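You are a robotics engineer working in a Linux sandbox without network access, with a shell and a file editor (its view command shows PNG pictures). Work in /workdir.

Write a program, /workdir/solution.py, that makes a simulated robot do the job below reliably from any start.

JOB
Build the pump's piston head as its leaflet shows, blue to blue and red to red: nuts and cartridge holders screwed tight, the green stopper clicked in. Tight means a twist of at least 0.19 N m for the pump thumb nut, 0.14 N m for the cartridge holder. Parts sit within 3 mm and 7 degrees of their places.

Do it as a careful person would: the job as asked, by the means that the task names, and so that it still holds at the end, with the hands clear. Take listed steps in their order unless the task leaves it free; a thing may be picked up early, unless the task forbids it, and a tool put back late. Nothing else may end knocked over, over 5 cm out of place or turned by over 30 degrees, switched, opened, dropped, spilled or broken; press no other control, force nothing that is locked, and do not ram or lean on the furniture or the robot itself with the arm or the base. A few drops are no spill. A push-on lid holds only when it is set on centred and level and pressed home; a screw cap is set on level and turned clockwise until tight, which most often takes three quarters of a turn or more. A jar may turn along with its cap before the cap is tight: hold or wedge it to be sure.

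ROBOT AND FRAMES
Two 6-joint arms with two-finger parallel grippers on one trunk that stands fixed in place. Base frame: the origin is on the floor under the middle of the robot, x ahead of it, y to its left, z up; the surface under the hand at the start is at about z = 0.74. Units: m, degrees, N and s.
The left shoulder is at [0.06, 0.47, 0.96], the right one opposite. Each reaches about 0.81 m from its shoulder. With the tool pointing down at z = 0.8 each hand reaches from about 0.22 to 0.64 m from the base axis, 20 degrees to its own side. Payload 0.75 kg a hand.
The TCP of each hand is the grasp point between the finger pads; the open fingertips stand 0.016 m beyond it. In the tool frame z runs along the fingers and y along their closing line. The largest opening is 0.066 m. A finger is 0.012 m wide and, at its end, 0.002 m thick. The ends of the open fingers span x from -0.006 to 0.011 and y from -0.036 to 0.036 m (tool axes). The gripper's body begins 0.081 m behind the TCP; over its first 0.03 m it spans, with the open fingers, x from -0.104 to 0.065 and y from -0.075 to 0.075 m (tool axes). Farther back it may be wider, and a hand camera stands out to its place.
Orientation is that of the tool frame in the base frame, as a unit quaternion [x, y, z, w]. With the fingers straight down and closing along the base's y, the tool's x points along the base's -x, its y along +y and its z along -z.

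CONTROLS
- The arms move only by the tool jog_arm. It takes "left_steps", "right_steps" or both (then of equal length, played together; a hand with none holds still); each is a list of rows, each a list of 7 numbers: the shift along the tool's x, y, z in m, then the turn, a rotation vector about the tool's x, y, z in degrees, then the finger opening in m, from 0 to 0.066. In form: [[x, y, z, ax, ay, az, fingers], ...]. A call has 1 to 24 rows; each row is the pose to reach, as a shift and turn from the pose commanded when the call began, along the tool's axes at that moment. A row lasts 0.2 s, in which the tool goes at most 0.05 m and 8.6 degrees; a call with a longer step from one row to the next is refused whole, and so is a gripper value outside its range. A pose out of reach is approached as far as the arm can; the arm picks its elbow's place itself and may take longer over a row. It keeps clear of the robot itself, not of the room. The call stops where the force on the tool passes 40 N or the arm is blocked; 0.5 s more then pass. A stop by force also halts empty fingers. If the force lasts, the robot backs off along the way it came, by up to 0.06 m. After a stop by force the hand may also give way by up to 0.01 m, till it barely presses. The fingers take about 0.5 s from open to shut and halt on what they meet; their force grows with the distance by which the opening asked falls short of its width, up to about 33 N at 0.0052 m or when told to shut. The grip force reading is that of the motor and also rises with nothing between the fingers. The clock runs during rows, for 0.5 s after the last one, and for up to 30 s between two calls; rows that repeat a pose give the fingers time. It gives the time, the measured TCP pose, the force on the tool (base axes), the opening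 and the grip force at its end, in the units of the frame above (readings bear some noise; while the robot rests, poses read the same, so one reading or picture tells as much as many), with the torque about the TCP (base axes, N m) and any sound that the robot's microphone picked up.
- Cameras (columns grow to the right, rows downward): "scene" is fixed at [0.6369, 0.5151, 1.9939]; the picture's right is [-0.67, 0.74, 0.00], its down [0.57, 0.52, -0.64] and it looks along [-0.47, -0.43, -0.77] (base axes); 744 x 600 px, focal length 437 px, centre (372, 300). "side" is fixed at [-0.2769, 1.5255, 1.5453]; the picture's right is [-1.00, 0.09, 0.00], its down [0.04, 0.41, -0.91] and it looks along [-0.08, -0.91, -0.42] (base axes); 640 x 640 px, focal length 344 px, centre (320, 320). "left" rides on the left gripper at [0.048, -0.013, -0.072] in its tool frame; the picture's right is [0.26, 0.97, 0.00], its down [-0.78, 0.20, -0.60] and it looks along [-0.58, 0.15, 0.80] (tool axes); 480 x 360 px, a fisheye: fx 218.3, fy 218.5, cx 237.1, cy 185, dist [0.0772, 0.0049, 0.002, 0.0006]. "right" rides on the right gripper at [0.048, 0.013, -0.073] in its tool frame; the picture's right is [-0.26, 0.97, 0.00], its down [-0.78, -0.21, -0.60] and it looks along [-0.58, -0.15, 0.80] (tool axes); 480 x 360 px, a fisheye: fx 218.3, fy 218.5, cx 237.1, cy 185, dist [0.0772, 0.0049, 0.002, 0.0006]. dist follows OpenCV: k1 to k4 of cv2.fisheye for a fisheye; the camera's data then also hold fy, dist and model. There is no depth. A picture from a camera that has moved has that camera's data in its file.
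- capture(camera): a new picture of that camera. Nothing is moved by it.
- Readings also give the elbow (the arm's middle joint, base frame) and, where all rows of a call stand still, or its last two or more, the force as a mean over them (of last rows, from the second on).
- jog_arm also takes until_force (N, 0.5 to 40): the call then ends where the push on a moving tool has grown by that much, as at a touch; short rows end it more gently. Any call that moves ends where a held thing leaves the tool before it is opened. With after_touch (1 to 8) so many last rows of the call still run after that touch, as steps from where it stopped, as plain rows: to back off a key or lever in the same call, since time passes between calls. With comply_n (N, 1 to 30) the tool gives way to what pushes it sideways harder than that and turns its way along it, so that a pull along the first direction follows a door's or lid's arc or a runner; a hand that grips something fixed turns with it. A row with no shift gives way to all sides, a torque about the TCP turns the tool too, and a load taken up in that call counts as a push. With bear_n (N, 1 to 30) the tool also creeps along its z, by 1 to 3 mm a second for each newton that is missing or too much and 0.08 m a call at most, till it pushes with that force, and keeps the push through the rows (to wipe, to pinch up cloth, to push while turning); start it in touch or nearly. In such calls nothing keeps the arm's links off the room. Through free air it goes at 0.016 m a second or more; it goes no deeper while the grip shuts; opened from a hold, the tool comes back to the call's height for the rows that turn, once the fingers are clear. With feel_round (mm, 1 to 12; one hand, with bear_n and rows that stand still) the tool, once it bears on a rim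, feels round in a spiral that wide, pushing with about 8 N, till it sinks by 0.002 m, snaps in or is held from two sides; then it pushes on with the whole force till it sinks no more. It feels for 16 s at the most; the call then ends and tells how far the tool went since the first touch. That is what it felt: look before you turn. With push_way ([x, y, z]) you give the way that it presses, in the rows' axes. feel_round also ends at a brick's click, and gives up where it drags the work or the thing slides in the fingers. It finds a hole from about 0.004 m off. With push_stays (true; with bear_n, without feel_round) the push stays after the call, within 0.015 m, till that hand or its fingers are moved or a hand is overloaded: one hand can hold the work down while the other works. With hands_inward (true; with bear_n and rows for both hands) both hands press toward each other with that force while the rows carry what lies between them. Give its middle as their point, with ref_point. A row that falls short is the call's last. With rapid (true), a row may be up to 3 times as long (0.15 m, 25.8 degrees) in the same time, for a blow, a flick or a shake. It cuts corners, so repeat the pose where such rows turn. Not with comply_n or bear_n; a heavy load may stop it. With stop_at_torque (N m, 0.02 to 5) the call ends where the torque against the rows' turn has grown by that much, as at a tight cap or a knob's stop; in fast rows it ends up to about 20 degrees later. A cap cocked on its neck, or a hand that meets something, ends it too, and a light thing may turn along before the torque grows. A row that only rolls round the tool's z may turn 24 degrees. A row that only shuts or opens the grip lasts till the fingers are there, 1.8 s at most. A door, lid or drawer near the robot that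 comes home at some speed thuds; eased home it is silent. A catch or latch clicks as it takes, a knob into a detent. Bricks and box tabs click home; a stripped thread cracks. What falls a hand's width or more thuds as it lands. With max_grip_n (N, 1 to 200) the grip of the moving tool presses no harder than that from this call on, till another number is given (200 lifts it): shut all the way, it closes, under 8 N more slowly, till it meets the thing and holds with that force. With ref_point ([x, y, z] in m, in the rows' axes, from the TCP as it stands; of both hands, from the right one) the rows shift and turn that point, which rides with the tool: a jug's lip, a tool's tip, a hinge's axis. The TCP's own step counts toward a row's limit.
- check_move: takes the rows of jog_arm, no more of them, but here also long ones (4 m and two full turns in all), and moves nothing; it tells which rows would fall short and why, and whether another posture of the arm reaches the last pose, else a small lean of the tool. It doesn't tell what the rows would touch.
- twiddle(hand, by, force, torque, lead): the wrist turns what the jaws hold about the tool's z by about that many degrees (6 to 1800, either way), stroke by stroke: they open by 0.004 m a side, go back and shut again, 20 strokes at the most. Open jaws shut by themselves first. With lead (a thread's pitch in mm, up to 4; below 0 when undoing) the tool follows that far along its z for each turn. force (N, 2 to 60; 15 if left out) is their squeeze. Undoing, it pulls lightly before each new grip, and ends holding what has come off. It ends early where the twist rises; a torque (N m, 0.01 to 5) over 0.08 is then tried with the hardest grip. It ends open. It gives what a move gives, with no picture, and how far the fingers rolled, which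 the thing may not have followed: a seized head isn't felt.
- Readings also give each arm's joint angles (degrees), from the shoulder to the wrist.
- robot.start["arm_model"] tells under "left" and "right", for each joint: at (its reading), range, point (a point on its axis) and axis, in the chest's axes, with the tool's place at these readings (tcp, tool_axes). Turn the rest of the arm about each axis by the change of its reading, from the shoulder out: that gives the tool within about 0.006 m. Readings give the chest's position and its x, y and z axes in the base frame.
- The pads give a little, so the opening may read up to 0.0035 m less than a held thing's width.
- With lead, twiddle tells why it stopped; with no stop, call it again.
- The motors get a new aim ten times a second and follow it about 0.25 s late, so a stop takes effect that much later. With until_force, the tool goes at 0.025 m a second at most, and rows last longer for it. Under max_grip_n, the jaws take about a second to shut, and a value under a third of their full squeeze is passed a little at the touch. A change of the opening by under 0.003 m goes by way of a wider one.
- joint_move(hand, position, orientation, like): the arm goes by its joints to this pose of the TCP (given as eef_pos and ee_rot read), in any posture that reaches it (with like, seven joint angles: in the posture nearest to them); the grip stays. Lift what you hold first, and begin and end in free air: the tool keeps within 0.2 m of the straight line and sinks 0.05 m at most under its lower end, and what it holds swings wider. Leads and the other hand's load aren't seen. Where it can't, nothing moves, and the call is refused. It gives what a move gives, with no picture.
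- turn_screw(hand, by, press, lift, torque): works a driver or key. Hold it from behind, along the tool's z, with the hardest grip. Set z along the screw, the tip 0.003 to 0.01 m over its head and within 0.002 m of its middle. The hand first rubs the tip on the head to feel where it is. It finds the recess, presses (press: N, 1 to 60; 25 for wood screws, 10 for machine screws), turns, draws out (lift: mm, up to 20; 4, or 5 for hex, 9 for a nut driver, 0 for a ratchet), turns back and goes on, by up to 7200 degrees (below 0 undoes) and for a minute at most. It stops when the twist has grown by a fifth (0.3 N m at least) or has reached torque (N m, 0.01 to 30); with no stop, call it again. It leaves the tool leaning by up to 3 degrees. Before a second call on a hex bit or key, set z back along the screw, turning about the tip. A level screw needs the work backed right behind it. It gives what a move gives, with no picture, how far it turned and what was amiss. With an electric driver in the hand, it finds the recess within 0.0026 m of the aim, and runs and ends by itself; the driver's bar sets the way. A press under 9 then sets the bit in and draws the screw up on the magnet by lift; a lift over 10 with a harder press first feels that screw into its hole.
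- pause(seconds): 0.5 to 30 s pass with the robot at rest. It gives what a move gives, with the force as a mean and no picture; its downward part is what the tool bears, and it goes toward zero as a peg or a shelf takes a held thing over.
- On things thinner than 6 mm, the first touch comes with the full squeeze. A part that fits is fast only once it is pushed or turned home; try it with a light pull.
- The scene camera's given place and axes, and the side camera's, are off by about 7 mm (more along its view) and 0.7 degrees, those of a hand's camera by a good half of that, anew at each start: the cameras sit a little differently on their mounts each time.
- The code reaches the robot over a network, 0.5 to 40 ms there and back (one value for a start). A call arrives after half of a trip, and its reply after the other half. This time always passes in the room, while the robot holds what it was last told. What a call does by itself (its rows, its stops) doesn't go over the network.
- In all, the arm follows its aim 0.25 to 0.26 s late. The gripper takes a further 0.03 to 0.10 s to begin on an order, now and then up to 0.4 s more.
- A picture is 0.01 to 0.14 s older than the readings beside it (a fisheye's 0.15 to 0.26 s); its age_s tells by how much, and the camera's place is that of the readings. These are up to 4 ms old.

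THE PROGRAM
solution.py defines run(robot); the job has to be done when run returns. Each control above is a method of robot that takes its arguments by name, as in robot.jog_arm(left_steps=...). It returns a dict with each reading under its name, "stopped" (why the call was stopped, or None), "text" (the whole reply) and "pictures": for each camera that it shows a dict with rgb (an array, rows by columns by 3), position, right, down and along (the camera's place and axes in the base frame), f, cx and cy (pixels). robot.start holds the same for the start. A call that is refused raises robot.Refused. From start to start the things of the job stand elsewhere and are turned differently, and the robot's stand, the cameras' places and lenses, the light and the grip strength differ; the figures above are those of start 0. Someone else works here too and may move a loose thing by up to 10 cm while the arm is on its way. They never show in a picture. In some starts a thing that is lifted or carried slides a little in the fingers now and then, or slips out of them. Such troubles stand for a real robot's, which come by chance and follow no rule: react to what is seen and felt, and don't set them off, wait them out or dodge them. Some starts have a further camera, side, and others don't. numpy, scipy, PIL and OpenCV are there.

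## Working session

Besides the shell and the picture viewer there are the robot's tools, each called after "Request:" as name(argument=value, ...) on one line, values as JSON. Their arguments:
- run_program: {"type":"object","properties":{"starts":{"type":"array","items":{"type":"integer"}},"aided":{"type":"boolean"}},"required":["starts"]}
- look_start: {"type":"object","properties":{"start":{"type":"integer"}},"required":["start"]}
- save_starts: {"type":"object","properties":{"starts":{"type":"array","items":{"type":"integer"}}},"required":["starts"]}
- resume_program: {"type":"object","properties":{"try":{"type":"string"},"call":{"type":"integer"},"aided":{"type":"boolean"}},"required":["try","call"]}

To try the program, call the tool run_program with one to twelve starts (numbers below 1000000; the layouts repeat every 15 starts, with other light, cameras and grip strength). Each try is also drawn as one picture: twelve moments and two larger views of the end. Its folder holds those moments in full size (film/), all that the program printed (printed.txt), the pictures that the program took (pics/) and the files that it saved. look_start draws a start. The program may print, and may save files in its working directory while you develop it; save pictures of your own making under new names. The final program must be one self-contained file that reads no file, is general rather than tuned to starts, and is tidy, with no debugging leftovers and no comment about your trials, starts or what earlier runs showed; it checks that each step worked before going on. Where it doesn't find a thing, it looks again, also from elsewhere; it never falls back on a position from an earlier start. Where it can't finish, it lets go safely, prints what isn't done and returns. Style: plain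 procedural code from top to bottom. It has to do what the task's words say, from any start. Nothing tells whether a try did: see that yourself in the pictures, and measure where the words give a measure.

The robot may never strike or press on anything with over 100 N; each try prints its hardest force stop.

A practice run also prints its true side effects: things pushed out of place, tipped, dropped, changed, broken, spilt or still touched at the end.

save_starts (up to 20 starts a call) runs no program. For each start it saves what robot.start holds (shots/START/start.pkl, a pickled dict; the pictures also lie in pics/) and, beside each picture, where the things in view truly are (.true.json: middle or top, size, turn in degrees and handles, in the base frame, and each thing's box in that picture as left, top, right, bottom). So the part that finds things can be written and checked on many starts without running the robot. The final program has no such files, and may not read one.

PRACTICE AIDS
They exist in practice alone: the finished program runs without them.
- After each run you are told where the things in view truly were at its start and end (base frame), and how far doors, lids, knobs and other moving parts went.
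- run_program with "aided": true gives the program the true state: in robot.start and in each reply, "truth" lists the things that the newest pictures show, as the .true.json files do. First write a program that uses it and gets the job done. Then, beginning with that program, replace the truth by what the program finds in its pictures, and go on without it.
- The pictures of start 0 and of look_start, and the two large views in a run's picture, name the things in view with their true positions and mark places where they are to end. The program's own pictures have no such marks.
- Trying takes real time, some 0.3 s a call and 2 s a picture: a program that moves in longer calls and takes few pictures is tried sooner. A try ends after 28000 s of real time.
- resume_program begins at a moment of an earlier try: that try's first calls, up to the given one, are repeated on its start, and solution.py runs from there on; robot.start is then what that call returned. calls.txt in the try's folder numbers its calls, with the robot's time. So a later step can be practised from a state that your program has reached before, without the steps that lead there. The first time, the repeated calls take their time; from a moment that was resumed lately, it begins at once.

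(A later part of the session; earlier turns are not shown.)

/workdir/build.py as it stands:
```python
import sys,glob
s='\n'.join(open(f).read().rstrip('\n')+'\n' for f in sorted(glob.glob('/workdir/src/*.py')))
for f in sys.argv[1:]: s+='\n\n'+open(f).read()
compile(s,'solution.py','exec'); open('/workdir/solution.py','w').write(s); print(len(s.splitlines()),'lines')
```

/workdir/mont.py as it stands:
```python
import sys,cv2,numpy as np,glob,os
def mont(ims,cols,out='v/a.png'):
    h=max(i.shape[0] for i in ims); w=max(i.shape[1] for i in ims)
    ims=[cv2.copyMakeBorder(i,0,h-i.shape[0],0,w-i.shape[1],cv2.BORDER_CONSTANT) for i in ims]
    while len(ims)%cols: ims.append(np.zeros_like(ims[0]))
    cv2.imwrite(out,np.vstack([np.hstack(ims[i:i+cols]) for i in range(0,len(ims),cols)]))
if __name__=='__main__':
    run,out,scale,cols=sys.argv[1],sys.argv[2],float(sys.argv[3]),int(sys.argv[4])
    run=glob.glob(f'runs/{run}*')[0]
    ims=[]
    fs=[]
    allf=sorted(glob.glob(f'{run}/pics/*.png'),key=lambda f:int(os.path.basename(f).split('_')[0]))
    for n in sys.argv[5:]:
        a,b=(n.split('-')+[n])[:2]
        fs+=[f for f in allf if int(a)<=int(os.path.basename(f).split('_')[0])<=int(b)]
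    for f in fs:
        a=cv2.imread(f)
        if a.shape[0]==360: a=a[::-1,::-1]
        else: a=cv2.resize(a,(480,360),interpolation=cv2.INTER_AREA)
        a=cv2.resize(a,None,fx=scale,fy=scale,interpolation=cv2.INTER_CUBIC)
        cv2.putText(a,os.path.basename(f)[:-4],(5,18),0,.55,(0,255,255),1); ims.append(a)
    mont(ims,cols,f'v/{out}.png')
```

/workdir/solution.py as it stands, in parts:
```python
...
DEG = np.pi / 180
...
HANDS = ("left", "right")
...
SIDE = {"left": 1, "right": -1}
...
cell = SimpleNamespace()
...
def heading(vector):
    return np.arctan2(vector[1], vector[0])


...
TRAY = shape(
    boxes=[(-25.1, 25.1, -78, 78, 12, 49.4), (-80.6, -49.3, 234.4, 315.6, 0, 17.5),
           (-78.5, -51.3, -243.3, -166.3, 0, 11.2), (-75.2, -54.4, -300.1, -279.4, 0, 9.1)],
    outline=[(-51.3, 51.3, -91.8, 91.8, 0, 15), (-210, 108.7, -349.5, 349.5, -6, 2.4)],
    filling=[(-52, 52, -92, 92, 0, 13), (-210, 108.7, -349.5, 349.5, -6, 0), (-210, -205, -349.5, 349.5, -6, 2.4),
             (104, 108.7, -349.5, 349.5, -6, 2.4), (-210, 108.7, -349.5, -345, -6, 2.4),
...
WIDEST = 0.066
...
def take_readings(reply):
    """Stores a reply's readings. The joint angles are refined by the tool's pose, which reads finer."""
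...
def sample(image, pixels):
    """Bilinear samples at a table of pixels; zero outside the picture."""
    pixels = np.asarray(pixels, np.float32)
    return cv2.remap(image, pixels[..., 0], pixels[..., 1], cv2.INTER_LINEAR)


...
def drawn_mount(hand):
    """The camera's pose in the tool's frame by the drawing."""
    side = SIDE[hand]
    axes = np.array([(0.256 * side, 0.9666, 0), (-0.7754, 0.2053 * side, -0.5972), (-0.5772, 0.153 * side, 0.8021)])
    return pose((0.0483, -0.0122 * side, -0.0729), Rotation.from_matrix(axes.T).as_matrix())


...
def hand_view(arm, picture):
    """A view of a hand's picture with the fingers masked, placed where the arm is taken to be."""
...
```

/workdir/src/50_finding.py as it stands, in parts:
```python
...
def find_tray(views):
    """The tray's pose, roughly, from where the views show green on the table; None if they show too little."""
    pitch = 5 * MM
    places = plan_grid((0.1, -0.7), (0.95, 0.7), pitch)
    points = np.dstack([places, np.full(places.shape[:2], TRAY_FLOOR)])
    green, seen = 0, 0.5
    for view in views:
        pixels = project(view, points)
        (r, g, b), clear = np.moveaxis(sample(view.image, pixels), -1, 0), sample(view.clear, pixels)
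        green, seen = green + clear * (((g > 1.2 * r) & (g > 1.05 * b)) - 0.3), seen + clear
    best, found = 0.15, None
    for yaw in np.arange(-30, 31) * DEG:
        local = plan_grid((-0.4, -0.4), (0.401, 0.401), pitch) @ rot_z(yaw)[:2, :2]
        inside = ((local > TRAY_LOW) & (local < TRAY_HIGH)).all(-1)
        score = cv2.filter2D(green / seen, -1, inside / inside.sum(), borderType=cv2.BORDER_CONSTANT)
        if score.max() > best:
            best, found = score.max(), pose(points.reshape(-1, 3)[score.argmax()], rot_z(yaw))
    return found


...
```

Request:
run_program(starts=[0,1,2,3,4,5,6,7])

```text
start 0: the program ran to its end; ended at 48 s after 43 calls; force stops 0; side effects: none; picture: runs/012_start0/film.png
truly, at the start (base frame, m): pump piston middle [0.44, 0.3, 0.78], turned -90.0 degrees; guide bush middle [0.261, 0.045, 0.746], turned -16.0 degrees; wash seal middle [0.455, 0.216, 0.75], turned 18.0 degrees; piston seal middle [0.394, 0.378, 0.744], turned -123.0 degrees; pump piston middle [0.44, 0.25, 0.78], turned -90.0 degrees; guide bush middle [0.265, -0.129, 0.746], turned -71.0 degrees; wash seal middle [0.488, 0.273, 0.75], turned -80.0 degrees; piston seal middle [0.311, 0.186, 0.75], turned 64.0 degrees; wash housing middle [0.54, 0.225, 0.761], turned -90.0 degrees; pump head middle [0.54, -0.225, 0.767], turned -90.0 degrees; inlet check cartridge middle [0.342, -0.278, 0.762], turned -88.0 degrees; outlet check cartridge middle [0.335, -0.313, 0.762], turned 106.0 degrees; pump thumb nut middle [0.398, 0.227, 0.754], turned -95.0 degrees; cartridge holder middle [0.41, -0.06, 0.765], turned 156.0 degrees; pump thumb nut middle [0.405, -0.296, 0.754], turned 26.0 degrees; cartridge holder middle [0.325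, -0.232, 0.765], turned -51.0 degrees
truly, at the end (base frame, m): pump piston middle [0.44, 0.3, 0.78], turned -90.0 degrees; guide bush middle [0.261, 0.045, 0.746], turned -16.0 degrees; wash seal middle [0.455, 0.216, 0.75], turned 18.0 degrees; piston seal middle [0.394, 0.378, 0.744], turned -123.0 degrees; pump piston middle [0.44, 0.25, 0.78], turned -90.0 degrees; guide bush middle [0.265, -0.129, 0.746], turned -71.0 degrees; wash seal middle [0.488, 0.273, 0.75], turned -80.0 degrees; piston seal middle [0.311, 0.186, 0.75], turned 64.0 degrees; wash housing middle [0.54, 0.225, 0.761], turned -90.0 degrees; pump head middle [0.54, -0.225, 0.767], turned -90.0 degrees; inlet check cartridge middle [0.342, -0.278, 0.762], turned -88.0 degrees; outlet check cartridge middle [0.335, -0.313, 0.762], turned 106.0 degrees; pump thumb nut middle [0.398, 0.227, 0.754], turned -95.0 degrees; cartridge holder middle [0.41, -0.06, 0.765], turned 156.0 degrees; pump thumb nut middle [0.405, -0.296, 0.754], turned 26.0 degrees; cartridge holder middle [0.325, -0.232, 0.765], turned -51.0 degrees

start 1: the program ran to its end; ended at 47 s after 43 calls; force stops 0; side effects: none; picture: runs/012_start1/film.png
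truly, at the start (base frame, m): pump piston middle [0.44, 0.3, 0.78], turned -90.0 degrees; guide bush middle [0.358, 0.211, 0.752], turned -160.0 degrees; wash seal middle [0.487, 0.312, 0.75], turned 11.0 degrees; piston seal middle [0.359, 0.139, 0.75], turned 139.0 degrees; pump piston middle [0.44, 0.25, 0.78], turned -90.0 degrees; guide bush middle [0.59, -0.086, 0.752], turned -100.0 degrees; wash seal middle [0.478, 0.199, 0.75], turned 52.0 degrees; piston seal middle [0.368, 0.081, 0.75], turned 46.0 degrees; wash housing middle [0.552, 0.261, 0.761], turned 81.0 degrees; pump head middle [0.54, -0.225, 0.767], turned -90.0 degrees; inlet check cartridge middle [0.462, -0.141, 0.762], turned 63.0 degrees; outlet check cartridge middle [0.322, 0.054, 0.762], turned 21.0 degrees; cartridge holder middle [0.273, -0.117, 0.759], turned -117.0 degrees; pump thumb nut middle [0.281, 0.141, 0.748], turned -137.0 degrees; cartridge holder middle [0.406, -0.237, 0.765], turned -13.0 degrees; purge stopper middle [0.395, -0.037, 0.776], turned -50.0 degrees
truly, at the end (base frame, m): pump piston middle [0.44, 0.3, 0.78], turned -90.0 degrees; wash seal middle [0.487, 0.312, 0.75], turned 11.0 degrees; pump piston middle [0.44, 0.25, 0.78], turned -90.0 degrees; guide bush middle [0.59, -0.086, 0.752], turned -100.0 degrees; wash seal middle [0.478, 0.199, 0.75], turned 52.0 degrees; piston seal middle [0.368, 0.081, 0.75], turned 46.0 degrees; wash housing middle [0.552, 0.261, 0.761], turned 81.0 degrees; pump head middle [0.54, -0.225, 0.767], turned -90.0 degrees; inlet check cartridge middle [0.462, -0.141, 0.762], turned 63.0 degrees; pump thumb nut middle [0.559, 0.149, 0.754], turned 70.0 degrees; cartridge holder middle [0.273, -0.117, 0.759], turned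 -117.0 degrees; pump thumb nut middle [0.281, 0.141, 0.748], turned -137.0 degrees; cartridge holder middle [0.406, -0.237, 0.765], turned -13.0 degrees; purge stopper middle [0.395, -0.037, 0.776], turned -50.0 degrees

start 2: the program ran to its end; ended at 3 s after 4 calls; force stops 0; side effects: none; picture: runs/012_start2/film.png
truly, at the start (base frame, m): pump piston middle [0.49, 0.4, 0.78], turned -90.0 degrees; guide bush middle [0.401, 0.378, 0.752], turned 53.0 degrees; wash seal middle [0.331, 0.289, 0.744], turned 12.0 degrees; piston seal middle [0.308, 0.008, 0.744], turned 41.0 degrees; pump piston middle [0.49, 0.35, 0.78], turned -90.0 degrees; guide bush middle [0.313, 0.24, 0.746], turned -9.0 degrees; wash seal middle [0.639, 0.346, 0.75], turned -137.0 degrees; piston seal middle [0.313, 0.364, 0.744], turned 170.0 degrees; wash housing middle [0.577, 0.336, 0.761], turned 89.0 degrees; pump head middle [0.582, -0.172, 0.767], turned -137.0 degrees; inlet check cartridge middle [0.499, -0.298, 0.756], turned -47.0 degrees; outlet check cartridge middle [0.474, -0.226, 0.762], turned -146.0 degrees; pump thumb nut middle [0.403, 0.314, 0.754], turned 125.0 degrees; cartridge holder middle [0.409, -0.124, 0.765], turned -15.0 degrees; pump thumb nut middle [0.36, -0.008, 0.754], turned 169.0 degrees; cartridge holder middle [0.416, 0.054, 0.765], turned 149.0 degrees
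truly, at the end (base frame, m): pump piston middle [0.49, 0.4, 0.78], turned -90.0 degrees; guide bush middle [0.401, 0.378, 0.752], turned 53.0 degrees; wash seal middle [0.331, 0.289, 0.744], turned 12.0 degrees; piston seal middle [0.308, 0.008, 0.744], turned 41.0 degrees; pump piston middle [0.49, 0.35, 0.78], turned -90.0 degrees; guide bush middle [0.313, 0.24, 0.746], turned -9.0 degrees; wash seal middle [0.639, 0.346, 0.75], turned -137.0 degrees; piston seal middle [0.313, 0.364, 0.744], turned 170.0 degrees; wash housing middle [0.577, 0.336, 0.761], turned 89.0 degrees; pump head middle [0.582, -0.172, 0.767], turned -137.0 degrees; inlet check cartridge middle [0.499, -0.298, 0.756], turned -47.0 degrees; outlet check cartridge middle [0.474, -0.226, 0.762], turned -146.0 degrees; pump thumb nut middle [0.403, 0.314, 0.754], turned 125.0 degrees; cartridge holder middle [0.409, -0.124, 0.765], turned -15.0 degrees; pump thumb nut middle [0.36, -0.008, 0.754], turned 169.0 degrees; cartridge holder middle [0.416, 0.054, 0.765], turned 149.0 degrees

start 3: the program ran to its end; ended at 47 s after 43 calls; force stops 0; side effects: none; picture: runs/012_start3/film.png
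truly, at the start (base frame, m): pump piston middle [0.49, 0.35, 0.78], turned -90.0 degrees; guide bush middle [0.425, 0.178, 0.752], turned -14.0 degrees; wash seal middle [0.307, 0.148, 0.744], turned -7.0 degrees; piston seal middle [0.43, 0.276, 0.75], turned -153.0 degrees; pump piston middle [0.49, 0.3, 0.78], turned -90.0 degrees; guide bush middle [0.381, -0.137, 0.752], turned -91.0 degrees; wash seal middle [0.391, 0.46, 0.744], turned -13.0 degrees; piston seal middle [0.412, 0.119, 0.75], turned 165.0 degrees; wash housing middle [0.528, 0.474, 0.755], turned 5.0 degrees; pump head middle [0.589, -0.144, 0.767], turned -105.0 degrees; inlet check cartridge middle [0.397, -0.204, 0.762], turned -146.0 degrees; outlet check cartridge middle [0.447, 0.097, 0.762], turned 126.0 degrees; pump thumb nut middle [0.31, 0.201, 0.748], turned -10.0 degrees; cartridge holder middle [0.444, -0.106, 0.765], turned 149.0 degrees; pump thumb nut middle [0.617, 0.205, 0.754], turned 95.0 degrees; cartridge holder middle [0.445, -0.377, 0.759], turned 144.0 degrees
truly, at the end (base frame, m): pump piston middle [0.49, 0.35, 0.78], turned -90.0 degrees; guide bush middle [0.425, 0.178, 0.752], turned -14.0 degrees; pump piston middle [0.49, 0.3, 0.78], turned -90.0 degrees; guide bush middle [0.381, -0.137, 0.752], turned -91.0 degrees; wash housing middle [0.528, 0.474, 0.755], turned 5.0 degrees; pump head middle [0.589, -0.144, 0.767], turned -105.0 degrees; inlet check cartridge middle [0.397, -0.204, 0.762], turned -146.0 degrees; outlet check cartridge middle [0.447, 0.097, 0.762], turned 126.0 degrees; pump thumb nut middle [0.31, 0.201, 0.748], turned -10.0 degrees; cartridge holder middle [0.444, -0.106, 0.765], turned 149.0 degrees; pump thumb nut middle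 [0.617, 0.205, 0.754], turned 95.0 degrees; cartridge holder middle [0.445, -0.377, 0.759], turned 144.0 degrees; purge stopper middle [0.46, -0.203, 0.776], turned 37.0 degrees

start 4: the program ran to its end; ended at 47 s after 43 calls; force stops 0; side effects: none; picture: runs/012_start4/film.png
truly, at the start (base frame, m): pump piston middle [0.44, 0.3, 0.78], turned -90.0 degrees; guide bush middle [0.326, 0.002, 0.752], turned 173.0 degrees; wash seal middle [0.388, 0.331, 0.75], turned -169.0 degrees; piston seal middle [0.43, 0.137, 0.75], turned 106.0 degrees; pump piston middle [0.44, 0.25, 0.78], turned -90.0 degrees; guide bush middle [0.267, 0.152, 0.746], turned 169.0 degrees; wash seal middle [0.317, 0.088, 0.75], turned 130.0 degrees; piston seal middle [0.399, 0.382, 0.744], turned -60.0 degrees; wash housing middle [0.575, 0.19, 0.761], turned 85.0 degrees; pump head middle [0.54, -0.225, 0.767], turned -90.0 degrees; inlet check cartridge middle [0.358, 0.048, 0.762], turned 104.0 degrees; outlet check cartridge middle [0.417, -0.019, 0.762], turned -177.0 degrees; pump thumb nut middle [0.266, -0.024, 0.748], turned -27.0 degrees; cartridge holder middle [0.262, 0.072, 0.759], turned -10.0 degrees; pump thumb nut middle [0.595, 0.066, 0.754], turned 68.0 degrees; cartridge holder middle [0.342, -0.328, 0.765], turned 76.0 degrees
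truly, at the end (base frame, m): pump piston middle [0.44, 0.3, 0.78], turned -90.0 degrees; guide bush middle [0.326, 0.002, 0.752], turned 173.0 degrees; wash seal middle [0.388, 0.331, 0.75], turned -169.0 degrees; piston seal middle [0.43, 0.137, 0.75], turned 106.0 degrees; pump piston middle [0.44, 0.25, 0.78], turned -90.0 degrees; guide bush middle [0.267, 0.152, 0.746], turned 169.0 degrees; wash seal middle [0.317, 0.088, 0.75], turned 130.0 degrees; piston seal middle [0.399, 0.382, 0.744], turned -60.0 degrees; wash housing middle [0.575, 0.19, 0.761], turned 85.0 degrees; pump head middle [0.54, -0.225, 0.767], turned -90.0 degrees; inlet check cartridge middle [0.358, 0.048, 0.762], turned 104.0 degrees; outlet check cartridge middle [0.417, -0.019, 0.762], turned -177.0 degrees; pump thumb nut middle [0.266, -0.024, 0.748], turned -27.0 degrees; cartridge holder middle [0.262, 0.072, 0.759], turned -10.0 degrees; pump thumb nut middle [0.595, 0.066, 0.754], turned 68.0 degrees; cartridge holder middle [0.342, -0.328, 0.765], turned 76.0 degrees

start 5: the program ran to its end; ended at 47 s after 43 calls; force stops 0; side effects: none; picture: runs/012_start5/film.png
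truly, at the start (base frame, m): pump piston middle [0.49, 0.3, 0.78], turned -90.0 degrees; guide bush middle [0.401, 0.128, 0.752], turned 27.0 degrees; wash seal middle [0.426, 0.329, 0.75], turned -80.0 degrees; piston seal middle [0.37, 0.325, 0.75], turned -46.0 degrees; pump piston middle [0.49, 0.25, 0.78], turned -90.0 degrees; guide bush middle [0.323, 0.152, 0.746], turned -3.0 degrees; wash seal middle [0.454, 0.084, 0.75], turned 56.0 degrees; piston seal middle [0.532, 0.26, 0.75], turned 66.0 degrees; wash housing middle [0.59, 0.225, 0.761], turned -90.0 degrees; pump head middle [0.59, -0.225, 0.767], turned -90.0 degrees; inlet check cartridge middle [0.444, 0.011, 0.762], turned 16.0 degrees; outlet check cartridge middle [0.445, -0.094, 0.762], turned 117.0 degrees; pump thumb nut middle [0.328, -0.024, 0.748], turned -82.0 degrees; cartridge holder middle [0.393, -0.053, 0.765], turned -122.0 degrees; pump thumb nut middle [0.437, -0.294, 0.754], turned 42.0 degrees; cartridge holder middle [0.39, -0.103, 0.765], turned -29.0 degrees
truly, at the end (base frame, m): pump piston middle [0.49, 0.3, 0.78], turned -90.0 degrees; guide bush middle [0.401, 0.128, 0.752], turned 27.0 degrees; wash seal middle [0.426, 0.329, 0.75], turned -80.0 degrees; piston seal middle [0.37, 0.325, 0.75], turned -46.0 degrees; pump piston middle [0.49, 0.25, 0.78], turned -90.0 degrees; guide bush middle [0.323, 0.152, 0.746], turned -3.0 degrees; wash seal middle [0.454, 0.084, 0.75], turned 56.0 degrees; piston seal middle [0.532, 0.26, 0.75], turned 66.0 degrees; wash housing middle [0.59, 0.225, 0.761], turned -90.0 degrees; pump head middle [0.59, -0.225, 0.767], turned -90.0 degrees; inlet check cartridge middle [0.444, 0.011, 0.762], turned 16.0 degrees; outlet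 check cartridge middle [0.445, -0.094, 0.762], turned 117.0 degrees; pump thumb nut middle [0.328, -0.024, 0.748], turned -82.0 degrees; cartridge holder middle [0.393, -0.053, 0.765], turned -122.0 degrees; pump thumb nut middle [0.437, -0.294, 0.754], turned 42.0 degrees; cartridge holder middle [0.39, -0.103, 0.765], turned -29.0 degrees

start 6: the program ran to its end; ended at 46 s after 43 calls; force stops 0; side effects: none; picture: runs/012_start6/film.png
truly, at the start (base frame, m): pump piston middle [0.54, 0.2, 0.78], turned -90.0 degrees; guide bush middle [0.415, 0.04, 0.752], turned 42.0 degrees; wash seal middle [0.546, 0.101, 0.75], turned 148.0 degrees; piston seal middle [0.455, -0.015, 0.75], turned -102.0 degrees; pump piston middle [0.54, 0.15, 0.78], turned -90.0 degrees; guide bush middle [0.521, 0.327, 0.746], turned 159.0 degrees; wash seal middle [0.524, 0.046, 0.75], turned 115.0 degrees; piston seal middle [0.512, -0.102, 0.75], turned -150.0 degrees; wash housing middle [0.64, 0.125, 0.761], turned -90.0 degrees; pump head middle [0.631, -0.31, 0.767], turned -47.0 degrees; inlet check cartridge middle [0.357, -0.036, 0.756], turned 102.0 degrees; outlet check cartridge middle [0.444, -0.183, 0.762], turned -25.0 degrees; pump thumb nut middle [0.429, -0.276, 0.754], turned 153.0 degrees; cartridge holder middle [0.747, -0.365, 0.759], turned 155.0 degrees; pump thumb nut middle [0.413, -0.132, 0.754], turned -113.0 degrees; cartridge holder middle [0.492, -0.301, 0.765], turned 59.0 degrees
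truly, at the end (base frame, m): pump piston middle [0.54, 0.2, 0.78], turned -90.0 degrees; guide bush middle [0.415, 0.04, 0.752], turned 42.0 degrees; wash seal middle [0.546, 0.101, 0.75], turned 148.0 degrees; piston seal middle [0.455, -0.015, 0.75], turned -102.0 degrees; pump piston middle [0.54, 0.15, 0.78], turned -90.0 degrees; guide bush middle [0.521, 0.327, 0.746], turned 159.0 degrees; wash seal middle [0.524, 0.046, 0.75], turned 115.0 degrees; piston seal middle [0.512, -0.102, 0.75], turned -150.0 degrees; wash housing middle [0.64, 0.125, 0.761], turned -90.0 degrees; pump head middle [0.631, -0.31, 0.767], turned -47.0 degrees; outlet check cartridge middle [0.444, -0.183, 0.762], turned -25.0 degrees; pump thumb nut middle [0.429, -0.276, 0.754], turned 153.0 degrees; cartridge holder middle [0.747, -0.365, 0.759], turned 155.0 degrees; pump thumb nut middle [0.413, -0.132, 0.754], turned -113.0 degrees; cartridge holder middle [0.492, -0.301, 0.765], turned 59.0 degrees; purge stopper middle [0.508, -0.5, 0.77], turned -120.0 degrees

start 7: the program ran to its end; ended at 46 s after 43 calls; force stops 0; side effects: none; picture: runs/012_start7/film.png
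truly, at the start (base frame, m): pump piston middle [0.44, 0.3, 0.78], turned -90.0 degrees; guide bush middle [0.335, 0.198, 0.752], turned -161.0 degrees; wash seal middle [0.485, 0.291, 0.75], turned -125.0 degrees; piston seal middle [0.275, -0.125, 0.744], turned 62.0 degrees; pump piston middle [0.44, 0.25, 0.78], turned -90.0 degrees; guide bush middle [0.384, 0.264, 0.752], turned 158.0 degrees; wash seal middle [0.48, 0.16, 0.75], turned 163.0 degrees; piston seal middle [0.326, 0.299, 0.75], turned -83.0 degrees; wash housing middle [0.555, 0.198, 0.761], turned 94.0 degrees; pump head middle [0.512, -0.189, 0.767], turned 113.0 degrees; inlet check cartridge middle [0.384, -0.104, 0.762], turned 170.0 degrees; outlet check cartridge middle [0.281, -0.07, 0.756], turned 121.0 degrees; pump thumb nut middle [0.284, -0.227, 0.751], turned -3.0 degrees; cartridge holder middle [0.313, -0.02, 0.765], turned -113.0 degrees; pump thumb nut middle [0.285, 0.126, 0.75], turned -75.0 degrees; cartridge holder middle [0.366, -0.047, 0.765], turned -21.0 degrees
truly, at the end (base frame, m): pump piston middle [0.44, 0.3, 0.78], turned -90.0 degrees; guide bush middle [0.335, 0.198, 0.752], turned -161.0 degrees; wash seal middle [0.485, 0.291, 0.75], turned -125.0 degrees; piston seal middle [0.275, -0.125, 0.744], turned 62.0 degrees; pump piston middle [0.44, 0.25, 0.78], turned -90.0 degrees; guide bush middle [0.384, 0.264, 0.752], turned 158.0 degrees; wash seal middle [0.48, 0.16, 0.75], turned 163.0 degrees; piston seal middle [0.326, 0.299, 0.75], turned -83.0 degrees; wash housing middle [0.555, 0.198, 0.761], turned 94.0 degrees; pump head middle [0.512, -0.189, 0.767], turned 113.0 degrees; inlet check cartridge middle [0.384, -0.104, 0.762], turned 170.0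 degrees; outlet check cartridge middle [0.281, -0.07, 0.756], turned 121.0 degrees; pump thumb nut middle [0.284, -0.227, 0.751], turned -3.0 degrees; cartridge holder middle [0.313, -0.02, 0.765], turned -113.0 degrees; pump thumb nut middle [0.285, 0.126, 0.75], turned -75.0 degrees; cartridge holder middle [0.366, -0.047, 0.765], turned -21.0 degrees
```

```bash
cd /workdir && head -12 runs/012_start2/log.txt | cut -c1-200; for n in 0 1 3 4 5 6 7; do echo $n; grep tray runs/012_start$n/log.txt; grep -E "^ *[0-9.]+ (left|right) " runs/012_start$n/log.txt | awk '{printf "%s/%d ", $6,$7}'; echo; done; grep -v TEXT runs/012_start6/log.txt | head -12
python3 - <<'E'
import cv2,glob
from mont import mont
ims=[cv2.imread(sorted(glob.glob(f'runs/012_start{n}/pics/00[1-9]_{h}.png'))[0])[::-1,::-1] for n,h in [(0,'left'),(1,'right'),(2,'left'),(2,'right'),(3,'left'),(4,'right'),(5,'left'),(6,'right'),(7,'left')]]
mont(ims,3)
E
```

```text
   3.0 Traceback (most recent call last):
  File "solution.py", line 960, in run
    T = cell.tray.T = find_tray(views); log('tray', T[:3, 3] / MM, heading(T[:3, 0]) / DEG)
                                                    ~^^^^^^^
TypeError: 'NoneType' object is not subscriptable

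   3.0 time_s: 3.0
left_eef_pos: [0.3625, 0.2591, 1.0161]
left_ee_rot: [0.128, 0.992, 0.002, -0.002]
left_contact_force: [8.6, -5.6, 2.2]
left_ft_torque: [0.1, 0.21, 0.03]
left_grip_width: 0.066
0
   2.8 tray [520. -15. 746.] -1.00
0.85/399 0.85/446 0.87/443 0.86/415 0.89/234 0.81/183 0.86/118 0.77/306 0.80/486 0.86/423 0.82/491 0.86/447 0.86/445 0.86/202 0.83/220 0.81/101 0.75/313 0.77/402 
1
   2.5 tray [495.  -5. 746.] 0.00
0.80/383 0.86/432 0.85/451 0.81/408 0.75/185 0.77/164 0.86/108 0.73/288 0.77/448 0.79/430 0.81/463 0.79/432 0.82/459 0.83/221 0.85/238 0.90/102 0.76/305 0.79/424 
3
   2.5 tray [555.  45. 746.] 0.00
0.79/349 0.89/489 0.86/487 0.85/405 0.89/202 0.79/175 0.94/99 0.74/266 0.74/466 0.75/383 0.81/464 0.77/412 0.81/431 0.77/190 0.82/213 0.70/119 0.75/310 0.74/357 
4
   2.4 tray [505.  20. 746.] 4.00
0.68/349 0.69/368 0.70/344 0.71/415 0.76/192 0.71/135 0.79/76 0.68/238 0.64/361 0.87/471 0.82/492 0.84/453 0.87/423 0.88/216 0.83/223 0.84/91 0.79/304 0.80/427 
5
   2.6 tray [535. -10. 746.] 3.00
0.85/424 0.81/399 0.83/431 0.83/420 0.88/199 0.78/150 0.76/107 0.75/282 0.77/394 0.80/407 0.80/510 0.80/451 0.85/433 0.87/181 0.76/214 0.89/104 0.78/309 0.81/423 
6
   2.2 tray [595. -75. 746.] 1.00
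0.90/388 0.81/405 0.77/381 0.85/440 0.90/230 0.82/164 0.82/131 0.78/254 0.80/393 0.81/340 0.83/560 0.86/524 0.87/388 0.92/143 0.77/239 0.93/107 0.82/329 0.76/405 
7
   2.3 tray [500.  20. 746.] -2.00
0.79/354 0.83/441 0.78/418 0.80/385 0.84/195 0.74/169 0.93/102 0.73/291 0.76/470 0.80/477 0.84/465 0.82/430 0.88/534 0.84/235 0.82/166 0.85/105 0.77/250 0.80/353 
   2.2 tray [595. -75. 746.] 1.00
   6.9 left -0.10 0.20 5.00 0.90 388.87 [-18.73  18.74   1.87  -5.03   0.48   8.92]
   8.7 left -0.10 0.05 20.00 0.81 405.46 [-16.86  19.18   3.16  -5.94   2.34   8.52]
  10.3 left -0.22 0.05 10.00 0.77 381.83 [-17.38  16.51   2.96  -5.27   2.51   8.65]
  12.0 left -0.22 0.22 5.00 0.85 440.63 [-19.24  15.66   0.74  -4.4    0.4    9.08]
  14.0 left -0.22 0.38 5.00 0.90 230.29 [-20.35  15.84  -0.07  -3.97  -0.92   9.89]
  15.9 left -0.08 0.38 5.00 0.82 164.25 [-20.19  19.83  -0.22  -3.68  -1.57   8.84]
  17.7 left 0.05 0.38 15.00 0.82 131.75 [-20.29  22.96   2.29  -5.52  -1.32   9.11]
  19.4 left 0.05 0.22 20.00 0.78 254.65 [-18.49  23.24   2.81  -6.38   0.24   8.33]
  21.0 left 0.05 0.06 35.00 0.80 393.83 [-15.17  24.12   4.89  -7.46   2.06   8.09]
  27.7 right -0.10 0.20 5.00 0.81 340.57 [-5.19 19.88 -0.1  -3.8  -0.12 -0.18]
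  29.5 right -0.10 0.05 0.00 0.83 560.92 [-7.15 20.69 -2.04 -3.87 -0.62  0.05]
```

View /workdir/v/a.png

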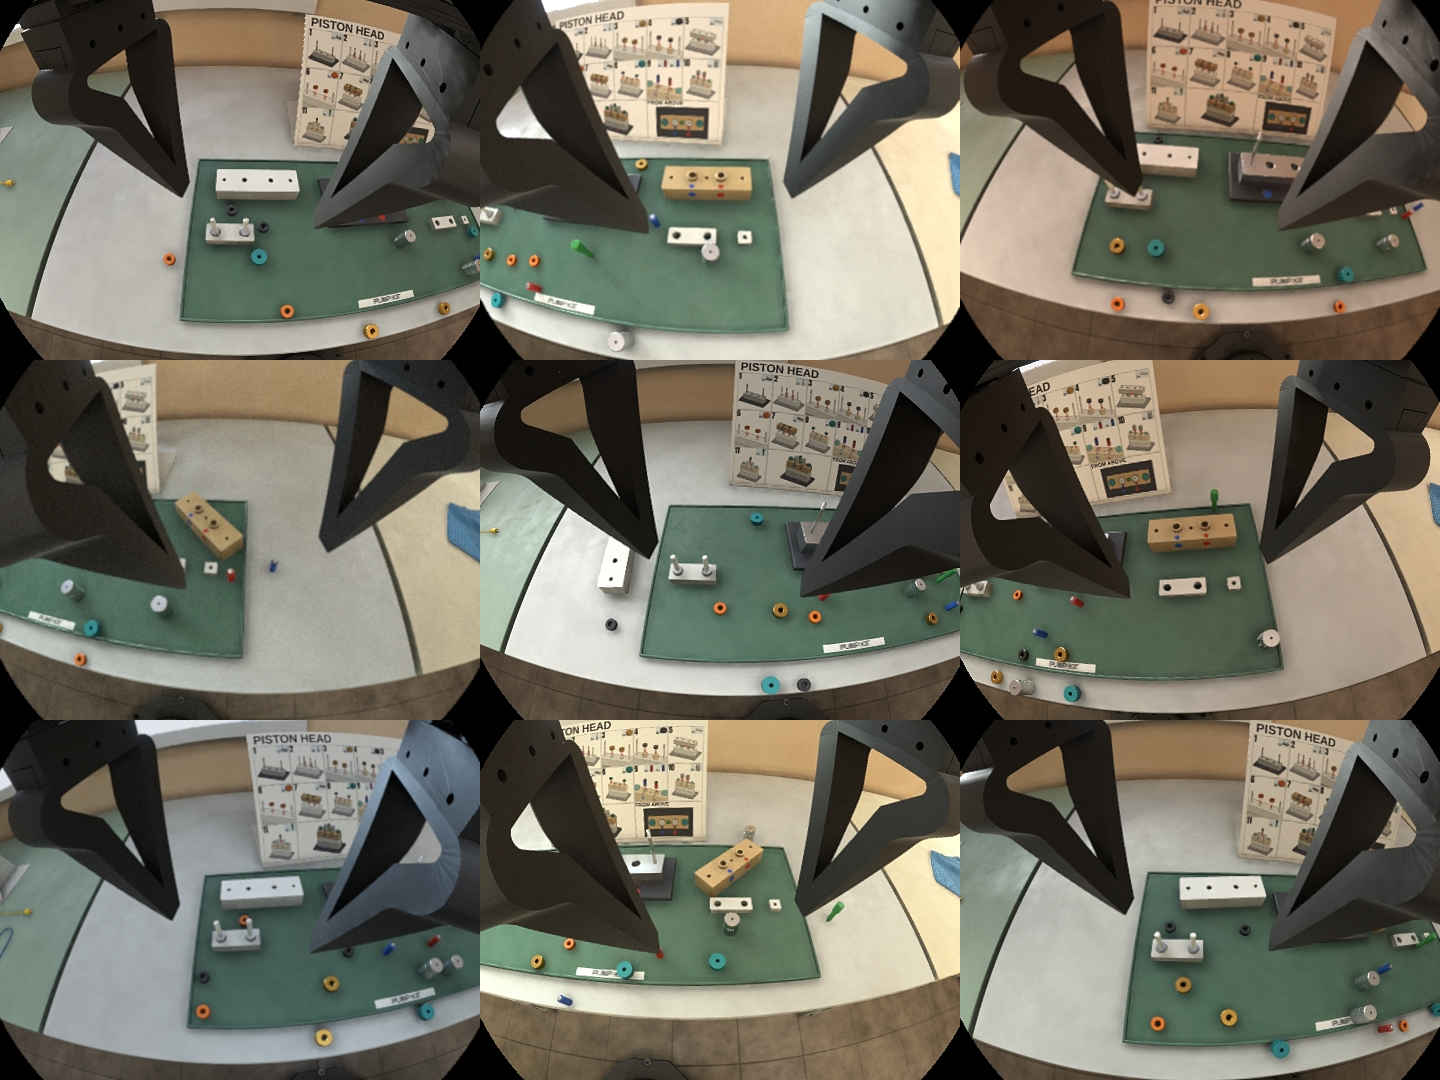

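```bash
cd /workdir && python3 - <<'E'
p='src/50_finding.py'; s=open(p).read()
s=s.replace('''        (r, g, b), clear = np.moveaxis(sample(view.image, pixels), -1, 0), sample(view.clear, pixels)
        green, seen = green + clear * (((g > 1.2 * r) & (g > 1.05 * b)) - 0.3), seen + clear''','''        colours, clear = sample(view.image, pixels), sample(view.clear, pixels)
        table = colours[(clear > 0.99) & (places[..., 0] > 0.28) & (np.abs(places[..., 1]) < 0.55)]
        r, g, b = np.moveaxis(colours / np.percentile(table, 80, axis=0), -1, 0)
        green, seen = green + clear * (((g > 1.25 * r) & (g > 1.1 * b)) - 0.3), seen + clear''')
open(p,'w').write(s)
E
python3 build.py dev.py s1.py && for n in 2 8 9 10 11 12 13 14; do python3 - <<E
import pickle,numpy as np
g={}; exec(open('/workdir/solution.py').read(),g); globals().update(g)
st=pickle.load(open('shots/$n/start.pkl','rb'))
cell.arms = {h: SimpleNamespace(hand=h, shoulder=np.array([.06, .47 * SIDE[h], .96]), fixes=[], lags=np.zeros((2, 6)), asked=WIDEST, load=None, mount=drawn_mount(h)) for h in HANDS}
cell.tray = SimpleNamespace(T=np.eye(4), shape=TRAY); take_readings(st)
T=find_tray([hand_view(a,st['pictures'][a.hand]) for a in cell.arms.values()]); print($n,T if T is None else (T[:2,3]*1000,heading(T[:3,0])/DEG), st['chest position'],st['chest axes'])
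E
done
```

```text
974 lines
2 None [0.0001, 0.0, 0.96] [[1.0, 0.0, 0.0], [0.0, 1.0, 0.0], [0.0, 0.0, 1.0]]
8 None [-0.0001, -0.0002, 0.9601] [[1.0, 0.0004, 0.0], [-0.0004, 1.0, 0.0], [0.0, 0.0, 1.0]]
9 None [0.0002, 0.0001, 0.9601] [[1.0, 0.0, 0.0], [0.0, 1.0, 0.0], [0.0, 0.0, 1.0]]
10 None [0.0, -0.0, 0.9601] [[1.0, 0.0004, 0.0], [-0.0004, 1.0, 0.0], [0.0, 0.0, 1.0]]
11 (array([520.,  90.]), np.float64(-1.0)) [0.0002, 0.0001, 0.9601] [[1.0, 0.0004, 0.0], [-0.0004, 1.0, 0.0], [0.0, 0.0, 1.0]]
12 None [-0.0001, 0.0, 0.96] [[1.0, 0.0004, 0.0], [-0.0004, 1.0, 0.0], [0.0, 0.0, 1.0]]
13 None [-0.0, -0.0001, 0.96] [[1.0, 0.0, 0.0], [0.0, 1.0, 0.0], [0.0, 0.0, 1.0]]
14 None [-0.0002, -0.0, 0.96] [[1.0, 0.0, 0.0], [0.0, 1.0, 0.0], [0.0, 0.0, 1.0]]
```

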